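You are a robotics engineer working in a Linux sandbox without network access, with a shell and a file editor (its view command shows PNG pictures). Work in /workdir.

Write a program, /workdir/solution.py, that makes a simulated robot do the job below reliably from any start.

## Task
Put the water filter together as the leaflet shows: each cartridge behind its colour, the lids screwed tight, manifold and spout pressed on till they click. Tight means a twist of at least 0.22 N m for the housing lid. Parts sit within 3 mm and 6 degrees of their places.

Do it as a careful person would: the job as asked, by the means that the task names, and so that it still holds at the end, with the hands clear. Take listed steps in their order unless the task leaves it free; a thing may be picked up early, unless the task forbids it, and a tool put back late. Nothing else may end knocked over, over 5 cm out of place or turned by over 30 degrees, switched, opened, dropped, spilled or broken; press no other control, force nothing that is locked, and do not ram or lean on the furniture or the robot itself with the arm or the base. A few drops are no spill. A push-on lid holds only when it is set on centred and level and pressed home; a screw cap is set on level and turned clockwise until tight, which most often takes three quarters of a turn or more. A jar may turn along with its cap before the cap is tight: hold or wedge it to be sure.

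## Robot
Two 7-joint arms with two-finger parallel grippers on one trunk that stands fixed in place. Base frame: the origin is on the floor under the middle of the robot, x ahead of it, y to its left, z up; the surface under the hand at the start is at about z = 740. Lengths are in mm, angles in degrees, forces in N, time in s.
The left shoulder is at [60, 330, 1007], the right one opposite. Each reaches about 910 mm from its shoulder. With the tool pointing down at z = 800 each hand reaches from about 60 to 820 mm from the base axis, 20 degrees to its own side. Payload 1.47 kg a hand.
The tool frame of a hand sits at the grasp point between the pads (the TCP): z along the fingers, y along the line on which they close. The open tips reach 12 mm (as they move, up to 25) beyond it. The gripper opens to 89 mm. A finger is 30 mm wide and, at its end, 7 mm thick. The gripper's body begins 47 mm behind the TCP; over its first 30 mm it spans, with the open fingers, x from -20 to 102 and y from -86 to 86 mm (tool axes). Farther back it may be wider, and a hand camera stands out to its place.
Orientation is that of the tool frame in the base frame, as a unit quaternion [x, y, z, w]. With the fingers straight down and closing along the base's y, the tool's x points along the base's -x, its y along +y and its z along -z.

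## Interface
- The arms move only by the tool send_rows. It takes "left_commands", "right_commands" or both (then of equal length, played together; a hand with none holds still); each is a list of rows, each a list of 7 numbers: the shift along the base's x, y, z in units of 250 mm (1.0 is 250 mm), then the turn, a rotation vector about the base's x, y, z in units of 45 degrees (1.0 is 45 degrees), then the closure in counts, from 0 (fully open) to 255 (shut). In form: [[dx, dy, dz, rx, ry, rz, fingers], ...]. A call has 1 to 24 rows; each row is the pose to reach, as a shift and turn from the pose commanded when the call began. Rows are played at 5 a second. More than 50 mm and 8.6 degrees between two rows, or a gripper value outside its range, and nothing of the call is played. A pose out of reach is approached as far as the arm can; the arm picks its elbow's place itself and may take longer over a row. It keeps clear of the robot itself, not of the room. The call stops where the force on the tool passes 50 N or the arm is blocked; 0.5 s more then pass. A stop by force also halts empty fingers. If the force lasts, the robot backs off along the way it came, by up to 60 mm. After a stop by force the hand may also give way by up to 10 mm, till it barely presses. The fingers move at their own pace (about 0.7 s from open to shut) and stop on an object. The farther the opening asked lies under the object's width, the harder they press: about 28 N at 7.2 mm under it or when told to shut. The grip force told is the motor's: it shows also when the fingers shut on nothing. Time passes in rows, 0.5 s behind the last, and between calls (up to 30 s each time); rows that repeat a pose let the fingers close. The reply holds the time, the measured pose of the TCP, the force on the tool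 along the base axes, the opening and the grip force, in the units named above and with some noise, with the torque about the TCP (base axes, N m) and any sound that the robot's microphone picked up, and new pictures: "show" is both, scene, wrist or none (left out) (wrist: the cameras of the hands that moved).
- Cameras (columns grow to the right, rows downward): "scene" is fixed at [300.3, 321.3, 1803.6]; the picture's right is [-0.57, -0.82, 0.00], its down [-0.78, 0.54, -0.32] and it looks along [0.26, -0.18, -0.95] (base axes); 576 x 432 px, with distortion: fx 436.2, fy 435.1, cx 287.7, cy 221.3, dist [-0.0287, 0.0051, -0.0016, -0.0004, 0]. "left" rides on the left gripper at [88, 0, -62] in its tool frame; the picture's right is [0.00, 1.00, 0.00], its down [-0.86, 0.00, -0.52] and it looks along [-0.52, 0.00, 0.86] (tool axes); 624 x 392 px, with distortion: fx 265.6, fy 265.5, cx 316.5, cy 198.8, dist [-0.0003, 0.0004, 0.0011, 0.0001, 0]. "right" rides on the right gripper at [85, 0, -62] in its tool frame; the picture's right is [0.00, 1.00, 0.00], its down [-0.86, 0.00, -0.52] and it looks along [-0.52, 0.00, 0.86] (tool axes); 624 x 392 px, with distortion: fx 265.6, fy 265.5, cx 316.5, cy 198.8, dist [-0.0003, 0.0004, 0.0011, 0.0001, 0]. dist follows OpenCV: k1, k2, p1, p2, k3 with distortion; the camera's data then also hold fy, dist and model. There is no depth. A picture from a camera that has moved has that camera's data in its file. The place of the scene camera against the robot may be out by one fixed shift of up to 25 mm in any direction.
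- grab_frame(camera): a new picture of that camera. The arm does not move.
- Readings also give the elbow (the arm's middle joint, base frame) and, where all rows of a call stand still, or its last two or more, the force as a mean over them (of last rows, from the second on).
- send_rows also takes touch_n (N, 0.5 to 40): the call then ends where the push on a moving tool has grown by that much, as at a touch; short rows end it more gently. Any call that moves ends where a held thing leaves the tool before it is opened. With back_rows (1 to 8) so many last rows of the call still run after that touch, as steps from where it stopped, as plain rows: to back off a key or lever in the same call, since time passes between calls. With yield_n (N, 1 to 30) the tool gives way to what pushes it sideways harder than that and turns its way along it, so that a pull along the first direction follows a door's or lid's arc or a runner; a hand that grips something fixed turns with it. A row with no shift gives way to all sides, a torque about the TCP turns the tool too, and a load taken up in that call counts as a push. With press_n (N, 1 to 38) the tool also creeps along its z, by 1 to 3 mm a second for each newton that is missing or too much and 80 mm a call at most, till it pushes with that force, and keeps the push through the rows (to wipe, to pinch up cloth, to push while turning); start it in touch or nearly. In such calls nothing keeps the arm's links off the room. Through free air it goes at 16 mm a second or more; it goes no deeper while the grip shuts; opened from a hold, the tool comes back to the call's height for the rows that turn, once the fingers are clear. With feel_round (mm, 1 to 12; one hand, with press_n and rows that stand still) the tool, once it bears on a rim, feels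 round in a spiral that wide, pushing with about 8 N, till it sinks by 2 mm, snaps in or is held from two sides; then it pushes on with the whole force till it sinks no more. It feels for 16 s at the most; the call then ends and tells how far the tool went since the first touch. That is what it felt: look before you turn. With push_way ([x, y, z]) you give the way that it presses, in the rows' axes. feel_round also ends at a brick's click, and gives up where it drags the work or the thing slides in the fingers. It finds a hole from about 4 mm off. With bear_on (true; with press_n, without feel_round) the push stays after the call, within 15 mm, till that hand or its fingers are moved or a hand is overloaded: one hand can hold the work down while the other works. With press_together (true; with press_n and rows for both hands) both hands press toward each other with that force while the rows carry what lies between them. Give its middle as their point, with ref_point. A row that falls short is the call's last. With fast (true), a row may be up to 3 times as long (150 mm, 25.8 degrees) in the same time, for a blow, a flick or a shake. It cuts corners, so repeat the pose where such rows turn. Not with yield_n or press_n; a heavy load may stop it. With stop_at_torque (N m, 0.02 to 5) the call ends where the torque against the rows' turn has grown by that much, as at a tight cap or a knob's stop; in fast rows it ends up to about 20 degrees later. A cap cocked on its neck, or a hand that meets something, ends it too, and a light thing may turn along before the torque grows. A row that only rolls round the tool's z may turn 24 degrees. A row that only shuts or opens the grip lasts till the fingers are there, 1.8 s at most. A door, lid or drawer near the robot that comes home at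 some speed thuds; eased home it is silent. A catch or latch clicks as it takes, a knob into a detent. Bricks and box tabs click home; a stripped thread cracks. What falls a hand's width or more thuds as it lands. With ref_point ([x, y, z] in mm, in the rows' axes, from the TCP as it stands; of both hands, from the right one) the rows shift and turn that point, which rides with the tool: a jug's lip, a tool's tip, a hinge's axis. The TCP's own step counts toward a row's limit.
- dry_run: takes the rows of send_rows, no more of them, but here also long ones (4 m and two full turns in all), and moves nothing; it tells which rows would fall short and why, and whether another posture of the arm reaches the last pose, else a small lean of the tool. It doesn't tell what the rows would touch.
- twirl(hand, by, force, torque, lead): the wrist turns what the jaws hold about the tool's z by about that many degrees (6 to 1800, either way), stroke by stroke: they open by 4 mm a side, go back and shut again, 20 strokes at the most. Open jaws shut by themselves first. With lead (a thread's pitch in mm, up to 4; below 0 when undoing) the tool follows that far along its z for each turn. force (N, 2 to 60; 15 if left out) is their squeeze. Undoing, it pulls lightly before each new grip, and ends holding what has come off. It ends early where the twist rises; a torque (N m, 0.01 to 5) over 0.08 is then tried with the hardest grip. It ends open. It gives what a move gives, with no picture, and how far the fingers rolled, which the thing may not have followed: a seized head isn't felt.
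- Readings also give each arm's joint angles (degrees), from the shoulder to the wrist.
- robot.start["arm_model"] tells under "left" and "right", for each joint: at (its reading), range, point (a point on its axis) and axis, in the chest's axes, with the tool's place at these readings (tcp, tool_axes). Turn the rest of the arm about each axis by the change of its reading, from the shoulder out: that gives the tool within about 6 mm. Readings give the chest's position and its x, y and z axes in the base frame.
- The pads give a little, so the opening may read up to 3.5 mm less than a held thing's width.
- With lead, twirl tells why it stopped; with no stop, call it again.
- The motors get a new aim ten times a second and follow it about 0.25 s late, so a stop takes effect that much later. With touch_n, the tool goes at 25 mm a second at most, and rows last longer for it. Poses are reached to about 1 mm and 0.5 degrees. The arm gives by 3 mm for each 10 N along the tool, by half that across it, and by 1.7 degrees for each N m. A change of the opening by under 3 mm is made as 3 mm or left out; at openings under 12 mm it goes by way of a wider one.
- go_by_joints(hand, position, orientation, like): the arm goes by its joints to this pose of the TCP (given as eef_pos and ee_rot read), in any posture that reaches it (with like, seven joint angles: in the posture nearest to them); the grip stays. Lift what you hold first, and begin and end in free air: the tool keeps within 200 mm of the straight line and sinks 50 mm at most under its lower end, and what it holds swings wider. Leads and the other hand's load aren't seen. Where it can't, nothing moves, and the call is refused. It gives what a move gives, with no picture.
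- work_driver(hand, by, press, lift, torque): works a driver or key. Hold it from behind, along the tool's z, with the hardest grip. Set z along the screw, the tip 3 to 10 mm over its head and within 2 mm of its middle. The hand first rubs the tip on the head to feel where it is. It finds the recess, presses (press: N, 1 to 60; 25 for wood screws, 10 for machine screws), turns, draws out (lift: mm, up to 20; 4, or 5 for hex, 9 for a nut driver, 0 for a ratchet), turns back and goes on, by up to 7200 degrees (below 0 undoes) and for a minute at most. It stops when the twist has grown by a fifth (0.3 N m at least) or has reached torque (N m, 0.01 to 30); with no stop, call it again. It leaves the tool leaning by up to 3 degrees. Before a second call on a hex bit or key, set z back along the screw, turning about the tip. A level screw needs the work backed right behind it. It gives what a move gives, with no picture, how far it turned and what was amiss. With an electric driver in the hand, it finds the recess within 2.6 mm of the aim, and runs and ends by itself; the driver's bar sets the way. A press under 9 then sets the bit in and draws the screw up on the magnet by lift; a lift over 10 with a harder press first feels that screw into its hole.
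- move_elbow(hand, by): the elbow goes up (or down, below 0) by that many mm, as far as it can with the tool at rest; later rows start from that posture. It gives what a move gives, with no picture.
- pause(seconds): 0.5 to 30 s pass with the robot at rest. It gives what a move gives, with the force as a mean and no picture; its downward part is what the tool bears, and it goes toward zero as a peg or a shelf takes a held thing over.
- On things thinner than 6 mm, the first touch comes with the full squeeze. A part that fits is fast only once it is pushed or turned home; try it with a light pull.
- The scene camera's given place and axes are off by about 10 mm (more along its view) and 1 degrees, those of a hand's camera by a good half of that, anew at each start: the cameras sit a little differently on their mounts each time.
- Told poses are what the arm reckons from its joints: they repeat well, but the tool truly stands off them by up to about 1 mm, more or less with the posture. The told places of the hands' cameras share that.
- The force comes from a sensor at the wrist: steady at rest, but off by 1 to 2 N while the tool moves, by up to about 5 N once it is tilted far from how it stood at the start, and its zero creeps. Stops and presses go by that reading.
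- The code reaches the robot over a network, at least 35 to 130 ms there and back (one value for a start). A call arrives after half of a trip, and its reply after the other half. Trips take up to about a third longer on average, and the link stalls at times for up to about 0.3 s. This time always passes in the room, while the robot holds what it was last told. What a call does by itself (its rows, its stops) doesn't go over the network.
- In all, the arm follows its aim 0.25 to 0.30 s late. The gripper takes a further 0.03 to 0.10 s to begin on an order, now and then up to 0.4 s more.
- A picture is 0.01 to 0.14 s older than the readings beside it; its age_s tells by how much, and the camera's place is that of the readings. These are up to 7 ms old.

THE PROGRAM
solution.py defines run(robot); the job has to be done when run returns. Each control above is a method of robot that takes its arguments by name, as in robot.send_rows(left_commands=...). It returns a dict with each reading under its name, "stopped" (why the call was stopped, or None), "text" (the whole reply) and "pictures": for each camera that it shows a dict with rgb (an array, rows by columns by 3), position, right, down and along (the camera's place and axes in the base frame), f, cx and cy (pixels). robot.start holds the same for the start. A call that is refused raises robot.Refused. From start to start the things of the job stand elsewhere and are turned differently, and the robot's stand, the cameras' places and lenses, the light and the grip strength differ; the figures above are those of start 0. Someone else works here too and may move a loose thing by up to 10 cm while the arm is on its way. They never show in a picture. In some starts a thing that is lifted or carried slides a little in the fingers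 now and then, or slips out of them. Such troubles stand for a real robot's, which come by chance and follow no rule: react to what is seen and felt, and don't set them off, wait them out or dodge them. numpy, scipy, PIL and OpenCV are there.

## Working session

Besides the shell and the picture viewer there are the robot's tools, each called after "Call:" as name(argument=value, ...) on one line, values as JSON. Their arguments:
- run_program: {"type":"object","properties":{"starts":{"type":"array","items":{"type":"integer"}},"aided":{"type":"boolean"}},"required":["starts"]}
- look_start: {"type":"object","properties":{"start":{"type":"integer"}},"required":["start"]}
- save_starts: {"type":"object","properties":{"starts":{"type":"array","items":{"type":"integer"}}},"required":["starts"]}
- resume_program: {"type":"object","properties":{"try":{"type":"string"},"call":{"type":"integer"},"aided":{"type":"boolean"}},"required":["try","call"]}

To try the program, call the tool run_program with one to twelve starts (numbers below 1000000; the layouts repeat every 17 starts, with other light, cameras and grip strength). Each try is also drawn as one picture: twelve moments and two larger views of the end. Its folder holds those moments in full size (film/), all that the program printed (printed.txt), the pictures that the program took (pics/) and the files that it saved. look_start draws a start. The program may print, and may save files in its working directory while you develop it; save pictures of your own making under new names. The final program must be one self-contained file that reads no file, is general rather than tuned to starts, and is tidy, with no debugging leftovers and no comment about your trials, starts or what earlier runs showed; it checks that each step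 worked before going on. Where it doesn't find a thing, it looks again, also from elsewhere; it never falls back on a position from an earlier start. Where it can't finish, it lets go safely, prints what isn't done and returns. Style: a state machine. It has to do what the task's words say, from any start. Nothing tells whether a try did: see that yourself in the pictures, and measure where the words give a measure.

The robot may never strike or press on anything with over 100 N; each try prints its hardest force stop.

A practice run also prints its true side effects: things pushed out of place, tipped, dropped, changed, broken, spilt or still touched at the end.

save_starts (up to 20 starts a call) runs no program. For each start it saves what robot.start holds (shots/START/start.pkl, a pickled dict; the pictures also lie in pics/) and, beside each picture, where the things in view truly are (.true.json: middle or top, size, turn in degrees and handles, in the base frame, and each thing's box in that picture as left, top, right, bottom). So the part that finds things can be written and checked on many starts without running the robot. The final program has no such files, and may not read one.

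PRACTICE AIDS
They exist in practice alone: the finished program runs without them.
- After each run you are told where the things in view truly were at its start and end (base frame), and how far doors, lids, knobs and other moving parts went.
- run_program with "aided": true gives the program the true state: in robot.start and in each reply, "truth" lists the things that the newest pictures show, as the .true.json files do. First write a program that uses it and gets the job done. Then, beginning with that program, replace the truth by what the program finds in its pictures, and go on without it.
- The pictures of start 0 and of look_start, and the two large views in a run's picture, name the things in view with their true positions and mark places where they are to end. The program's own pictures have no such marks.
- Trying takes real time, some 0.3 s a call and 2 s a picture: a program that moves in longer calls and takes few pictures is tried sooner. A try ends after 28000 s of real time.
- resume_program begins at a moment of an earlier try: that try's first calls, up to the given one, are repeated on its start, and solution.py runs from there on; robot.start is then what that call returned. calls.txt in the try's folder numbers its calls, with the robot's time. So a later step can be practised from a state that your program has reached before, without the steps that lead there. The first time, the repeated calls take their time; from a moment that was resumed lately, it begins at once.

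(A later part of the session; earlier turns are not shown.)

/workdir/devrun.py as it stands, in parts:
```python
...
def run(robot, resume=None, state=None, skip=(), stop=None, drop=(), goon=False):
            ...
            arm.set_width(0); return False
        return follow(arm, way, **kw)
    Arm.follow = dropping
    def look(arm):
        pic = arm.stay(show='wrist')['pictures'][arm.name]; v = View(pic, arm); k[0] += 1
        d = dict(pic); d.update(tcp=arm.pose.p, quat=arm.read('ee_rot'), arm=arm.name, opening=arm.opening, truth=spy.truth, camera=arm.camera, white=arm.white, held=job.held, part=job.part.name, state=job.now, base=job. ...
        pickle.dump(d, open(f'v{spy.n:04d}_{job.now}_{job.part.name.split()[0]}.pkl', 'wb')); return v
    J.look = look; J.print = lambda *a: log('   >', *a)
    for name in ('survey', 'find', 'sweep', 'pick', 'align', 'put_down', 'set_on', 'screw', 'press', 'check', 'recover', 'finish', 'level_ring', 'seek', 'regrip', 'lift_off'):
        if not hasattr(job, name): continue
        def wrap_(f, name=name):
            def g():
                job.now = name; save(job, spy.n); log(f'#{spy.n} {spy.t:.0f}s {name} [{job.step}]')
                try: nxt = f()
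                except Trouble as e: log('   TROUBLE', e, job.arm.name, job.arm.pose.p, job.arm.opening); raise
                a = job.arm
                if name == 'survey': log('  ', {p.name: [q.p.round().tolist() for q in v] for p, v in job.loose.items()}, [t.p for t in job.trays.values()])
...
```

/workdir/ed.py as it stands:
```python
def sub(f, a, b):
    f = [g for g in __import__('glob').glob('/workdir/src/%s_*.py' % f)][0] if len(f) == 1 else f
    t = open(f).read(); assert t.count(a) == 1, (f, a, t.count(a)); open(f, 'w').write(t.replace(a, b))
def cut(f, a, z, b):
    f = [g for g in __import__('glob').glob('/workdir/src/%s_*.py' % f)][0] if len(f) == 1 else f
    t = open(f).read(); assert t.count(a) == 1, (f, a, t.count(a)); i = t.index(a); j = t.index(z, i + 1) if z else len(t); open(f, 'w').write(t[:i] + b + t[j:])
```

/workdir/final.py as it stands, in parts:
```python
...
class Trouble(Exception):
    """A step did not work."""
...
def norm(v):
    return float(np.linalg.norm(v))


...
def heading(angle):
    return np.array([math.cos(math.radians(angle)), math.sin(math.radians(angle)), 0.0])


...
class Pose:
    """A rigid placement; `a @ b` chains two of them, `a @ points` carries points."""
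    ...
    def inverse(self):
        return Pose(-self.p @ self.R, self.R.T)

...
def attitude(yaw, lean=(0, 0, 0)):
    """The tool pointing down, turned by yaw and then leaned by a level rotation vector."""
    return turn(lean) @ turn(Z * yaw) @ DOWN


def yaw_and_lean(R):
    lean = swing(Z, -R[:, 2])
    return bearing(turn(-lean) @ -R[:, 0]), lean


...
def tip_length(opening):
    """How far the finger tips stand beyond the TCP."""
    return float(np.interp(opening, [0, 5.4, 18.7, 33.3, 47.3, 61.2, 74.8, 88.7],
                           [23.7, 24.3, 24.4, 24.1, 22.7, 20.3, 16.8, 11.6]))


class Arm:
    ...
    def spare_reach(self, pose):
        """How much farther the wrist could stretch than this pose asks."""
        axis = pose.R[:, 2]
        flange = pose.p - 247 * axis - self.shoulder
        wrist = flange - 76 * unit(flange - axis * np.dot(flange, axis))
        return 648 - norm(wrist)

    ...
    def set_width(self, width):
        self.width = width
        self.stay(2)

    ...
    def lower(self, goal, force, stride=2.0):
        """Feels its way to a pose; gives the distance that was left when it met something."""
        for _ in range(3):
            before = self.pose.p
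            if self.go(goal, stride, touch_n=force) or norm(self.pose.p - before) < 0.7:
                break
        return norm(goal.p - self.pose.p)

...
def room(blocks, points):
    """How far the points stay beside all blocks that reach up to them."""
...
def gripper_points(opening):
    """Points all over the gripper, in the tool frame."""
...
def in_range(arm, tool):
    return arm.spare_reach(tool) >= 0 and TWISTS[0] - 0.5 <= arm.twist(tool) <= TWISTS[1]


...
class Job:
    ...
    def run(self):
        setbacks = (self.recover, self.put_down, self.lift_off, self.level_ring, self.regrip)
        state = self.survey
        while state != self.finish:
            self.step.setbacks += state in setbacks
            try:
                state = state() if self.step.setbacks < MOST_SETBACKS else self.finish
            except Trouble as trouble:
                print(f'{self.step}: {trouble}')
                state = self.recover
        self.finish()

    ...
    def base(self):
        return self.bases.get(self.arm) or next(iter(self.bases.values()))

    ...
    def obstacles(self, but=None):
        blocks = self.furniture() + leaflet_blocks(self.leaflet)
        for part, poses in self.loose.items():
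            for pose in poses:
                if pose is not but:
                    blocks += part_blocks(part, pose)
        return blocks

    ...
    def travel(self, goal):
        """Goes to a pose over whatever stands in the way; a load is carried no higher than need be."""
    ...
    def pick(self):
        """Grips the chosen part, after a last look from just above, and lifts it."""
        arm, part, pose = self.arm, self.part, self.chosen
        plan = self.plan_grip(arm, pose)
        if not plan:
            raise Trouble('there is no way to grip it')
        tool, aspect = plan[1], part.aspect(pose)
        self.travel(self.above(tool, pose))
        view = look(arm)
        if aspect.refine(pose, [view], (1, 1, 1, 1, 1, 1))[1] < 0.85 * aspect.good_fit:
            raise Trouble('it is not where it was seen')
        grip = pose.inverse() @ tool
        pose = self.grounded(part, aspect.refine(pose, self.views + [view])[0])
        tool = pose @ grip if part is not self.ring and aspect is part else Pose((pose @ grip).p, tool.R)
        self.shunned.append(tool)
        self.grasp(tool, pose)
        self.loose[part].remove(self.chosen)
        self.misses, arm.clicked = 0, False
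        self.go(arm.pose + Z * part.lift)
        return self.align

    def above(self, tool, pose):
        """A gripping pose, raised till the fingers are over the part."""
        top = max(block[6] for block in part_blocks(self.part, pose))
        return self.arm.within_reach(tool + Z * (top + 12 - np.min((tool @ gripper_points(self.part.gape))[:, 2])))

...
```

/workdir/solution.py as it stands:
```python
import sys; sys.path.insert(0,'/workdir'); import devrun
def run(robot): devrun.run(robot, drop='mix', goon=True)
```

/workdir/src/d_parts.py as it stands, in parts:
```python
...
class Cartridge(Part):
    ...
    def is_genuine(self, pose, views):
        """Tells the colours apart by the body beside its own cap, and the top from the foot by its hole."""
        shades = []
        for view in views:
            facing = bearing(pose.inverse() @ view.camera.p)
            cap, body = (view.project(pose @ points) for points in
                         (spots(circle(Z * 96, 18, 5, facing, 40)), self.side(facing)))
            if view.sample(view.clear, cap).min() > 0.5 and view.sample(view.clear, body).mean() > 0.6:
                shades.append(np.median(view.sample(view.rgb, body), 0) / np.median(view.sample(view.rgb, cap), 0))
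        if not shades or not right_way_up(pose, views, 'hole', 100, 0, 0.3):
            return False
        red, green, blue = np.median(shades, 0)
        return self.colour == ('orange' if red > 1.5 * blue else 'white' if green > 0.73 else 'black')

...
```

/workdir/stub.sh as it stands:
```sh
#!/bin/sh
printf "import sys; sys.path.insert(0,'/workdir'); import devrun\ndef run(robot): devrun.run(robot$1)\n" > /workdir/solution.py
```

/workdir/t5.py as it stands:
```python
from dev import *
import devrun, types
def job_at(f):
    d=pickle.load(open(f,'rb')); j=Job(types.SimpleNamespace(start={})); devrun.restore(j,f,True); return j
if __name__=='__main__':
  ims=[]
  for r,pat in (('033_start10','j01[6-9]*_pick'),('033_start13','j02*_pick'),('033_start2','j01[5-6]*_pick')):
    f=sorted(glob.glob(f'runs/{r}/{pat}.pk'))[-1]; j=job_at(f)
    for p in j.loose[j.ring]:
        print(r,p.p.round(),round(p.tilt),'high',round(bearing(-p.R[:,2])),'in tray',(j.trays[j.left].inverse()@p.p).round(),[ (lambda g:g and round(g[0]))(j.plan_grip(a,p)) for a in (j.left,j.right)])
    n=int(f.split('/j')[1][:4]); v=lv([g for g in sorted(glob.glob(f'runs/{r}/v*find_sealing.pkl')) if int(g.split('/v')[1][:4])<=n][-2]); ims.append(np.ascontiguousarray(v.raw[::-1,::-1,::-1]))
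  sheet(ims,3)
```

View /workdir/tmp/a.png

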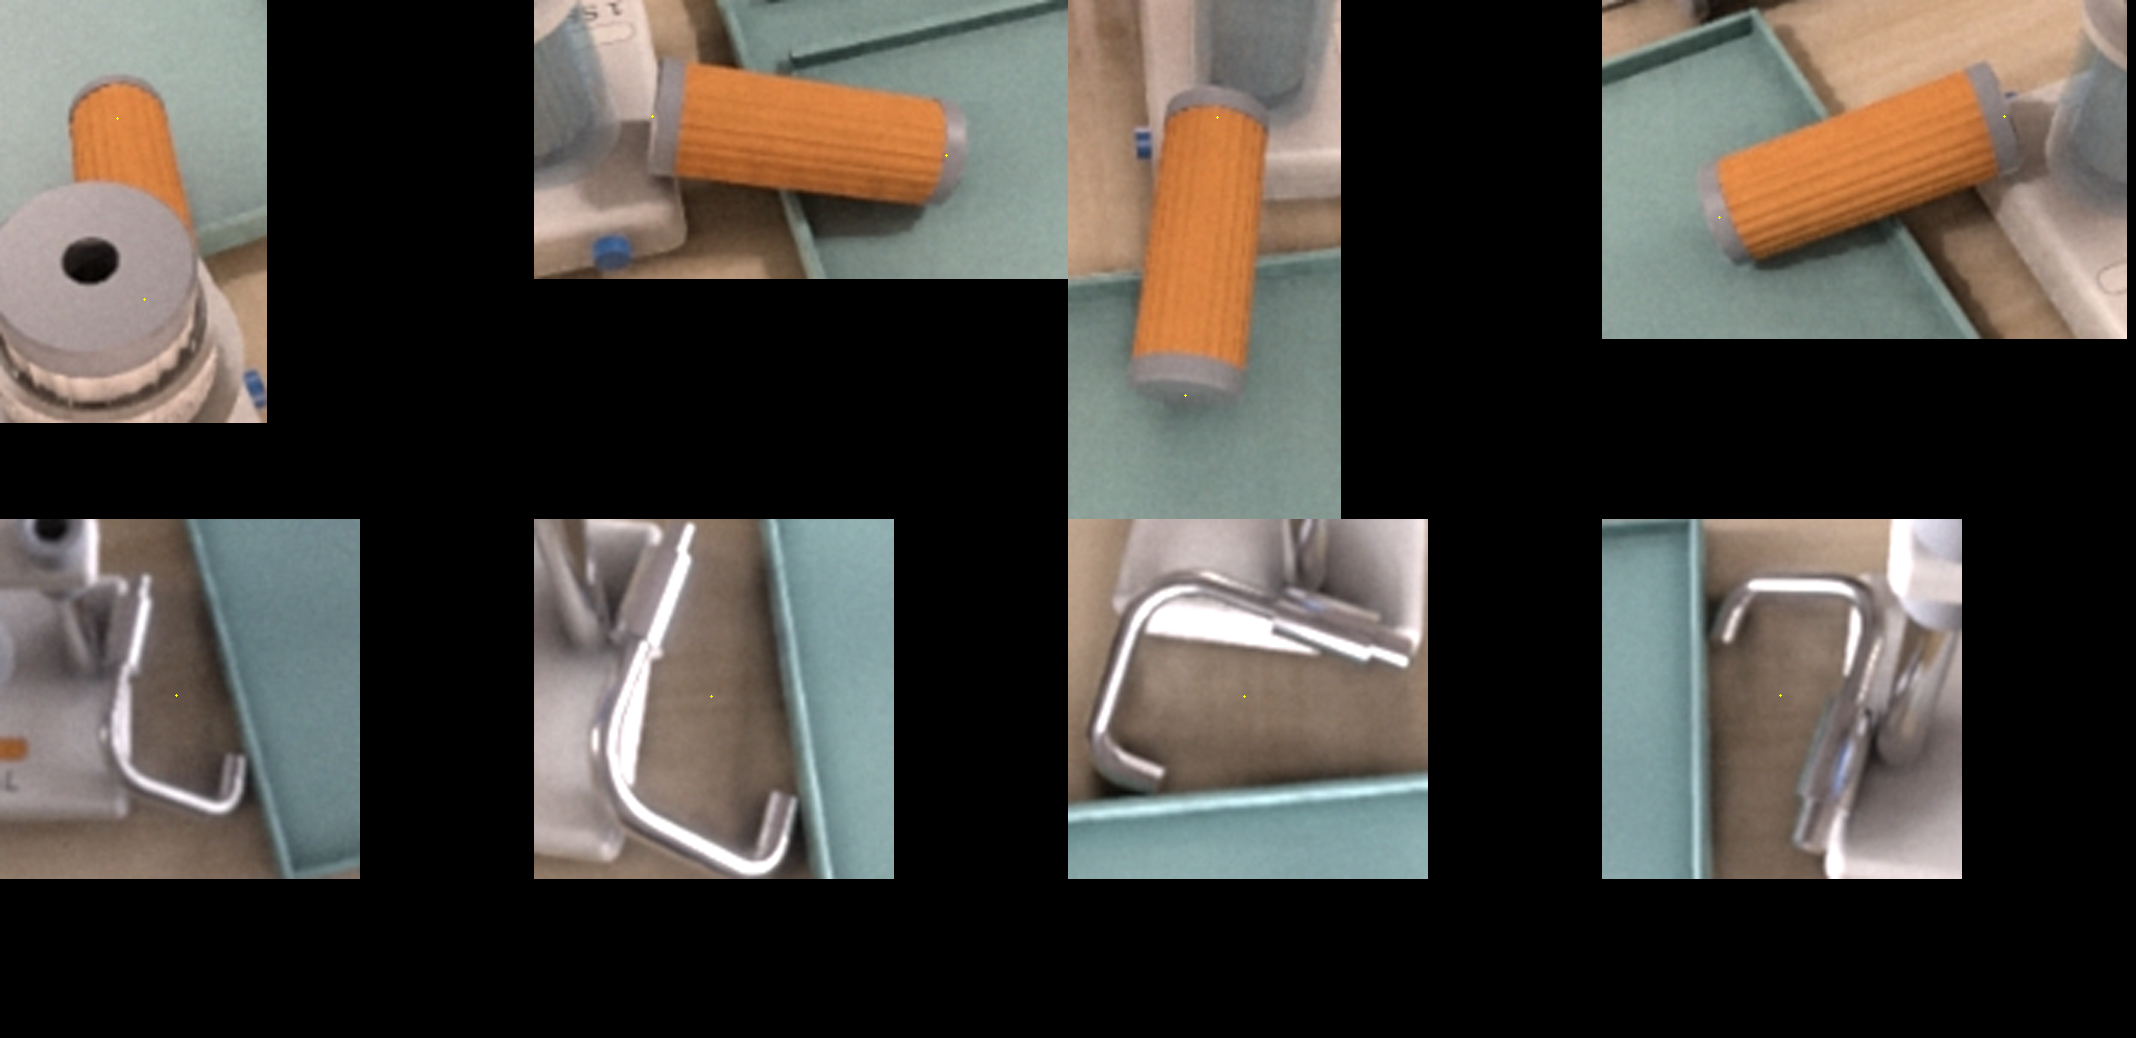

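```bash
cd /workdir && python - <<'E'
from ed import *
sub('d',"'hole', 100, 0, 0.3)","'hole', 100, 0, 0.18)")
sub('f',"""        if not plan:
            raise Trouble('there is no way to grip it')
        tool, aspect""","""        if not plan:
            return self.drag
        tool, aspect""")
sub('f',"""    def above(self, tool, pose):""",'''    def drag(self):
        """Draws a part that is too hemmed in to be gripped toward free room, under the tips of the shut fingers."""
        arm, part, pose = self.arm, self.part, self.chosen
        blocks, skin, hand = np.array(self.obstacles(but=pose)), pose @ part.skin, gripper_points(0)
        skin[:, 2] = max(skin[:, 2].min(), TABLE) + 8

        def worth(way):
            return (sum(room(blocks, skin + way * share) for share in (0.2, 0.5, 0.8))
                    + min(0, arm.spare_reach(Pose(pose.p + way, DOWN)) - 30) / 2)

        way = max((50 * heading(angle) for angle in range(0, 360, 15)), key=worth)
        tops = pose @ part.bulk[:, :3] + part.bulk[:, 3:] * Z
        leans = [0 * X] + [lean * heading(angle) for lean in (20, 40) for angle in range(0, 360, 60)]
        options = []
        for top, yaw, lean in itertools.product(tops[::1 + len(tops) // 5], range(0, 360, 30), leans):
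            tool = Pose(top, attitude(yaw, lean)) @ Pose(Z * -tip_length(0))
            if in_range(arm, tool + Z * 35) and in_range(arm, tool + way):
                gap = min(room(blocks, tool @ hand), room(blocks, tool @ hand + way), 12)
                options.append((norm(lean) / 10 + norm(top - pose @ part.centre) / 20 - gap, len(options), gap, tool))
        if not options or min(options)[2] < 2:
            raise Trouble('there is no way to grip it')
        tool = min(options)[3]
        arm.set_width(0)
        self.travel(tool + Z * 35)
        arm.lower(tool + Z * -4, 2.5)
        arm.go(arm.pose + way - 1.0 * Z, 3)
        self.go(arm.pose + Z * 35)
        self.loose[part].remove(pose)
        self.loose[part].append(pose + way * 0.7)
        return self.find

    def above(self, tool, pose):''')
sub('f',"arm.go(arm.pose + way - 1.0 * Z, 3)","arm.go(arm.pose + (way - Z), 3)")
sub('f',"setbacks = (self.recover, self.put_down,","setbacks = (self.recover, self.drag, self.put_down,")
sub('devrun.py',"'seek', 'regrip',","'seek', 'drag', 'regrip',")
E
cat > t13.py <<'E'
from dev import *
import t5
for c in ['039_start15/j0176','039_start9/j0132','039_start13/j0214','039_start4/j0205','039_start5/j0225','038_start10/j0074','038_start3/j0187']:
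  j=t5.job_at(f'runs/{c}_pick.pk'); p=j.chosen
  if '038_start3/' in c: j.step=j.steps[9]
  j.loose[j.part]=[p]; T=[]
  j.travel=T.append; j.go=lambda g:0; a=j.arm; a.set_width=lambda w:0; a.lower=lambda *x:0; a.go=lambda *x:0
  t=time.time()
  try: j.drag(); print(c,j.part.name,(j.base.inverse()@p@j.part.centre).round(),(j.base.R.T@p.R[:,2]).round(1),'way',(j.base.R.T@(j.loose[j.part][0].p-p.p)/.7).round(),yaw_and_lean(T[0].R),(p.inverse()@T[0].p).round(),round(time.time()-t,1))
  except Trouble as e: print(c,e)
E
python t13.py; ./stub.sh ", resume='039_start9', skip=(2,3,4,5,6,7,8,9,10)"
```

```text
039_start15/j0176 black cartridge [-163.  178.   18.] [1.  0.1 0. ] way [ 45. -23.   0.] (90.0, array([-10. , -17.3,   0. ])) [-76.  -8.  36.] 3.8
039_start9/j0132 black cartridge [-113.  207.   18.] [-1.   0.1 -0. ] way [ 26. -43.   0.] (90.0, array([-10. , -17.3,   0. ])) [-76.   6.  63.] 5.5
039_start13/j0214 orange cartridge [-54. 232.  19.] [ 1.  -0.1  0. ] way [-15. -48.   0.] (29.999999999999996, array([-10. , -17.3,   0. ])) [-76.  -7.  37.] 1.3
039_start4/j0205 lid [338.  22.  35.] [-0.9  0.3 -0. ] way [ -7. -50.   0.] (59.99999999999999, array([ 0., -0.,  0.])) [-87.  -4.  25.] 1.8
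039_start5/j0225 lid [254. -28.  31.] [ 0.6 -0.1 -0.8] way [ -2. -50.   0.] (0.0, array([ 0., -0.,  0.])) [-51.  -1. -44.] 1.6
038_start10/j0074 white cartridge [-183.  -11.   31.] [ 0.1 -1.   0.1] way [-44. -23.   0.] (59.99999999999999, array([ 0., -0.,  0.])) [-76.   2.  51.] 5.5
038_start3/j0187 manifold [ 84. -44.  51.] [ 0. -0.  1.] way [  4. -50.   0.] (180.0, array([ 0., -0.,  0.])) [-46.   2.  89.] 4.6
```

```bash
cd /workdir && ls && cat solution.py && cat stub.sh && cat devrun.py && wc -l src/*.py
```

```text
__pycache__
ba.py
bm.py
build.py
collect.py
dev.py
devrun.py
dr.py
dr.sh
ed.py
fallback_036.py
final.py
fit0.py
geo.py
lib0.py
lib1.py
log.txt
main0.py
pics
rs.py
runs
shots
show.py
sm.sh
solution.py
src
start0
stub.sh
t.py
t10.py
t11.py
t12.py
t13.py
t14.py
t2.py
t3.py
t4.py
t5.py
t6.py
t7.py
t8.py
t9.py
tmp
import sys; sys.path.insert(0,'/workdir'); import devrun
def run(robot): devrun.run(robot, resume='039_start9', skip=(2,3,4,5,6,7,8,9,10))
#!/bin/sh
printf "import sys; sys.path.insert(0,'/workdir'); import devrun\ndef run(robot): devrun.run(robot$1)\n" > /workdir/solution.py
# dev wrapper: logs states, saves views with truth
import sys, pickle, time
sys.path.insert(0, '/workdir')
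import src.f_job as J, src.b_vision as V
from src.f_job import *
np.set_printoptions(suppress=True, linewidth=200, precision=1)
LOG = open('log.txt', 'w')
def log(*a): print(*a, file=LOG, flush=True)
class Spy:
    def __init__(s, robot): s.r = robot; s.start = robot.start; s.Refused = robot.Refused; s.n = 0; s.truth = None; s.t = 0; s.quiet = 0; s.f = 0
    def __getattr__(s, name):
        f = getattr(s.r, name)
        def g(**kw):
            r = f(**kw); s.n += 1; s.t = r.get('time', s.t)
            if r.get('pictures'): s.truth = r.get('truth')
            if r.get('heard'): log(f'   #{s.n} heard', r['heard'], s.f)
            s.f = (r.get('left_ft_force'), r.get('right_ft_force'))
            if 'feel_round' in kw: log('   felt', {k: v for k, v in r.items() if not k.startswith(('left', 'right', 'chest', 'pict', 'text', 'truth'))})
            if r['stopped'] and 'touch_n' not in kw: log(f'   #{s.n} {name} stopped:', r['stopped'][:110], r.get('fingers rolled', ''))
            for h in ('left', 'right'):
                j = r.get(h + '_joint angles')
                if j is not None and abs(j[2]) > 70 and s.n > s.quiet: s.quiet = s.n + 30; log(f'   #{s.n} posture', h, j)
            if 'out of reach' in r['text'] and name != 'move_elbow': log(f'   #{s.n} short', r['text'][max(0, r['text'].find('out of reach') - 80):][:200].replace('\n', ' '))
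            return r
        return g
def tru(job, p, dz=0):
    T = job.left.robot.truth
    key = {'white cartridge': 'sediment', 'black cartridge': 'carbon', 'orange cartridge': 'mineral', 'lid': 'housing lid'}.get(job.part.name, job.part.name)
    T = [t for t in T or [] if key in t['name']]
    if not T: return ''
    c = p @ {'Cartridge': [0, 0, 50], 'Ring': [0, 0, 0], 'Lid': [0, 0, 26.5], 'Manifold': [0, 0, 21], 'Spout': [33, 0, 49.3]}[type(job.part).__name__]
    t = min(T, key=lambda t: norm(c - t['centre']))
    return f"err {c - t['centre']} tilt {p.tilt:.1f}/{t['tilt']}"
def save(job, n):
    arms = {a.name: (a.camera, a.white, a.width) for a in (job.left, job.right)}
    pickle.dump(dict(arms=arms, arm=job.arm.name, parked=[a.name for a in job.parked], bases={a.name: b for a, b in job.bases.items()}, trays={a.name: b for a, b in job.trays.items()},
        loose={p.name: v for p, v in job.loose.items()}, held=job.held, chosen=job.chosen, done=[s.done for s in job.steps], step=job.steps.index(job.step) if job.step in job.steps else 0, stepid=str(job.step), leaflet=job.leaflet, dones={str(s): s.done for s in job.steps}, now=job.now,
        readings={k: v for k, v in job.left.readings.items() if k.startswith(('left_', 'right_'))}), open(f'j{n:04d}_{job.now}.pk', 'wb'))
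def restore(job, f, readings=False):
    d = pickle.load(open(f, 'rb')); A = {'left': job.left, 'right': job.right}
    for n, (c, w, wd) in d['arms'].items(): A[n].camera, A[n].white, A[n].width = c, w, wd
    job.arm = A[d['arm']]; job.parked = {A[n] for n in d['parked']}; job.bases = {A[n]: b for n, b in d['bases'].items()}; job.trays = {A[n]: b for n, b in d['trays'].items()}
    for p in job.loose: job.loose[p] = d['loose'][p.name]
    job.held, job.chosen = d['held'], d['chosen']
    for s, x in zip(job.steps, d['done']): s.done = x
    job.step = job.steps[d['step']] if d['step'] < len(job.steps) else job.steps[0]; job.leaflet = d.get('leaflet') or (job.bases and job.base @ Pose(195 * Y))
    if 'dones' in d:
        for s in job.steps: s.done = d['dones'].get(str(s), False)
        job.step = ([s for s in job.steps if str(s) == d['stepid']] + [job.step])[0]
    if readings: job.left.readings.update(d['readings'])
    return d['now']
def run(robot, resume=None, state=None, skip=(), stop=None, drop=(), goon=False):
    spy = Spy(robot); job = Job(spy); k = [0]
    rng = np.random.default_rng(int(1000 * abs(robot.start['left_eef_pos'][0]) + robot.start['pictures']['left']['rgb'].sum()) % 2 ** 31)
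    if drop == 'mix': skip, drop = [((3,4,5,6,7,8,9,10),(0,1,2)), ((3,4,5,6,7,8,9,10),(0,1,2)), ((0,1,2,3,4,5,9,10),(6,7,8)), ((0,1,2,3,4,5),(10,)), ((0,1,2,3,4,5),(10,))][int(rng.integers(5))]
    todrop = [job.steps[i] for i in drop]; follow = Arm.follow
    def dropping(arm, way, **kw):
        if job.now == 'align' and job.held and job.step in todrop and len(way) > 4:
            todrop.remove(job.step); n = int(rng.integers(2, len(way) - 1)); a = max(0, n - 4)
            if a: follow(arm, way[:a + 1])
            st = way[a]; leg = way[a + 1:n + 2]; c = int((FULLY_OPEN - job.part.gape - 8) / 0.347)
            rows = [[*map(float, (q.p - st.p) / 250), *map(float, turn_vector(q.R @ st.R.T) / 45), 255 if i < len(leg) - 2 else c] for i, q in enumerate(leg)]
            arm.command('send_rows', **{arm.name + '_commands': rows + rows[-1:] * 2}); log('   DROPPED at', arm.pose.p, n, len(way))
            arm.set_width(0); return False
        return follow(arm, way, **kw)
    Arm.follow = dropping
    def look(arm):
        pic = arm.stay(show='wrist')['pictures'][arm.name]; v = View(pic, arm); k[0] += 1
        d = dict(pic); d.update(tcp=arm.pose.p, quat=arm.read('ee_rot'), arm=arm.name, opening=arm.opening, truth=spy.truth, camera=arm.camera, white=arm.white, held=job.held, part=job.part.name, state=job.now, base=job.bases.get(arm), x=job.step.x)
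        pickle.dump(d, open(f'v{spy.n:04d}_{job.now}_{job.part.name.split()[0]}.pkl', 'wb')); return v
    J.look = look; J.print = lambda *a: log('   >', *a)
    for name in ('survey', 'find', 'sweep', 'pick', 'align', 'put_down', 'set_on', 'screw', 'press', 'check', 'recover', 'finish', 'level_ring', 'seek', 'drag', 'regrip', 'lift_off'):
        if not hasattr(job, name): continue
        def wrap_(f, name=name):
            def g():
                job.now = name; save(job, spy.n); log(f'#{spy.n} {spy.t:.0f}s {name} [{job.step}]')
                try: nxt = f()
                except Trouble as e: log('   TROUBLE', e, job.arm.name, job.arm.pose.p, job.arm.opening); raise
                a = job.arm
                if name == 'survey': log('  ', {p.name: [q.p.round().tolist() for q in v] for p, v in job.loose.items()}, [t.p for t in job.trays.values()])
                if name == 'find' and job.chosen: log('  ', a.name, job.chosen.p, tru(job, job.chosen))
                if name == 'pick': log('   tool', job.shunned[-1].p, 'lean', yaw_and_lean(job.shunned[-1].R)[1], 'twist', round(a.twist(job.shunned[-1])), 'opening', a.opening, 'held', job.held.p)
                if name == 'set_on' and job.held: log('   foot', a.pose @ job.held.p - job.step.place(job.base, job.part.seat).p)
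                if name == 'seek': log('   loose', [(q.p.round().tolist(), round(q.tilt), tru(job, q)) for q in job.loose[job.part]])
                if name == 'check': log('   q', round(job.quality, 2), 'off', job.chosen.p - job.step.place(job.base, job.part.home).p, tru(job, job.chosen), 'high', round(bearing(-job.chosen.R[:, 2]) - job.grip_side) % 360)
                if name == 'align' and job.held: job.grip_side = bearing(a.pose.p - a.pose @ job.held.p)
                if stop and stop(job): return job.finish
                return nxt
            return g
        setattr(job, name, wrap_(getattr(job, name)))
    mh = job.measure_hold
    def measure_hold(view):
        h0 = job.held; r = mh(view); h = job.held
        log('   hold', h.p, 'd', h.p - h0.p, turn_vector(h.R @ h0.R.T), 'before', tru(job, view.tool @ h0), 'after', tru(job, view.tool @ h), round(r,2)); return r
    job.measure_hold = measure_hold
    job.steps = [s for i, s in enumerate(job.steps) if i not in skip]
    job.now = ''; job.grip_side = 0
    if robot.start.get('time', 0) > 1:
        import glob
        def dist(f):
            r = pickle.load(open(f, 'rb'))['readings']
            return sum(norm(np.subtract(r[k], robot.start[k])) for k in ('left_eef_pos', 'right_eef_pos', 'left_joint angles', 'right_joint angles') if k in robot.start)
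        resume = min(sorted(glob.glob(f'/workdir/runs/{resume}*/j*.pk')), key=dist); log('resume', resume, dist(resume))
        now = restore(job, resume); first = [getattr(job, state or now)]; sv = job.survey; job.survey = lambda: (first.pop() if first else sv)()
    job.run()
    while goon and any(not s.done for s in job.steps):
        log('   GAVE UP', job.step); job.steps.remove(job.step); job.lost_at = None; job.survey = job.next_step
        job.step = Step(job.part, job.step.x); job.run()
  266 src/a_motion.py
  206 src/b_vision.py
   88 src/c_base.py
  482 src/d_parts.py
   58 src/e_plan.py
  768 src/f_job.py
 1868 total
```

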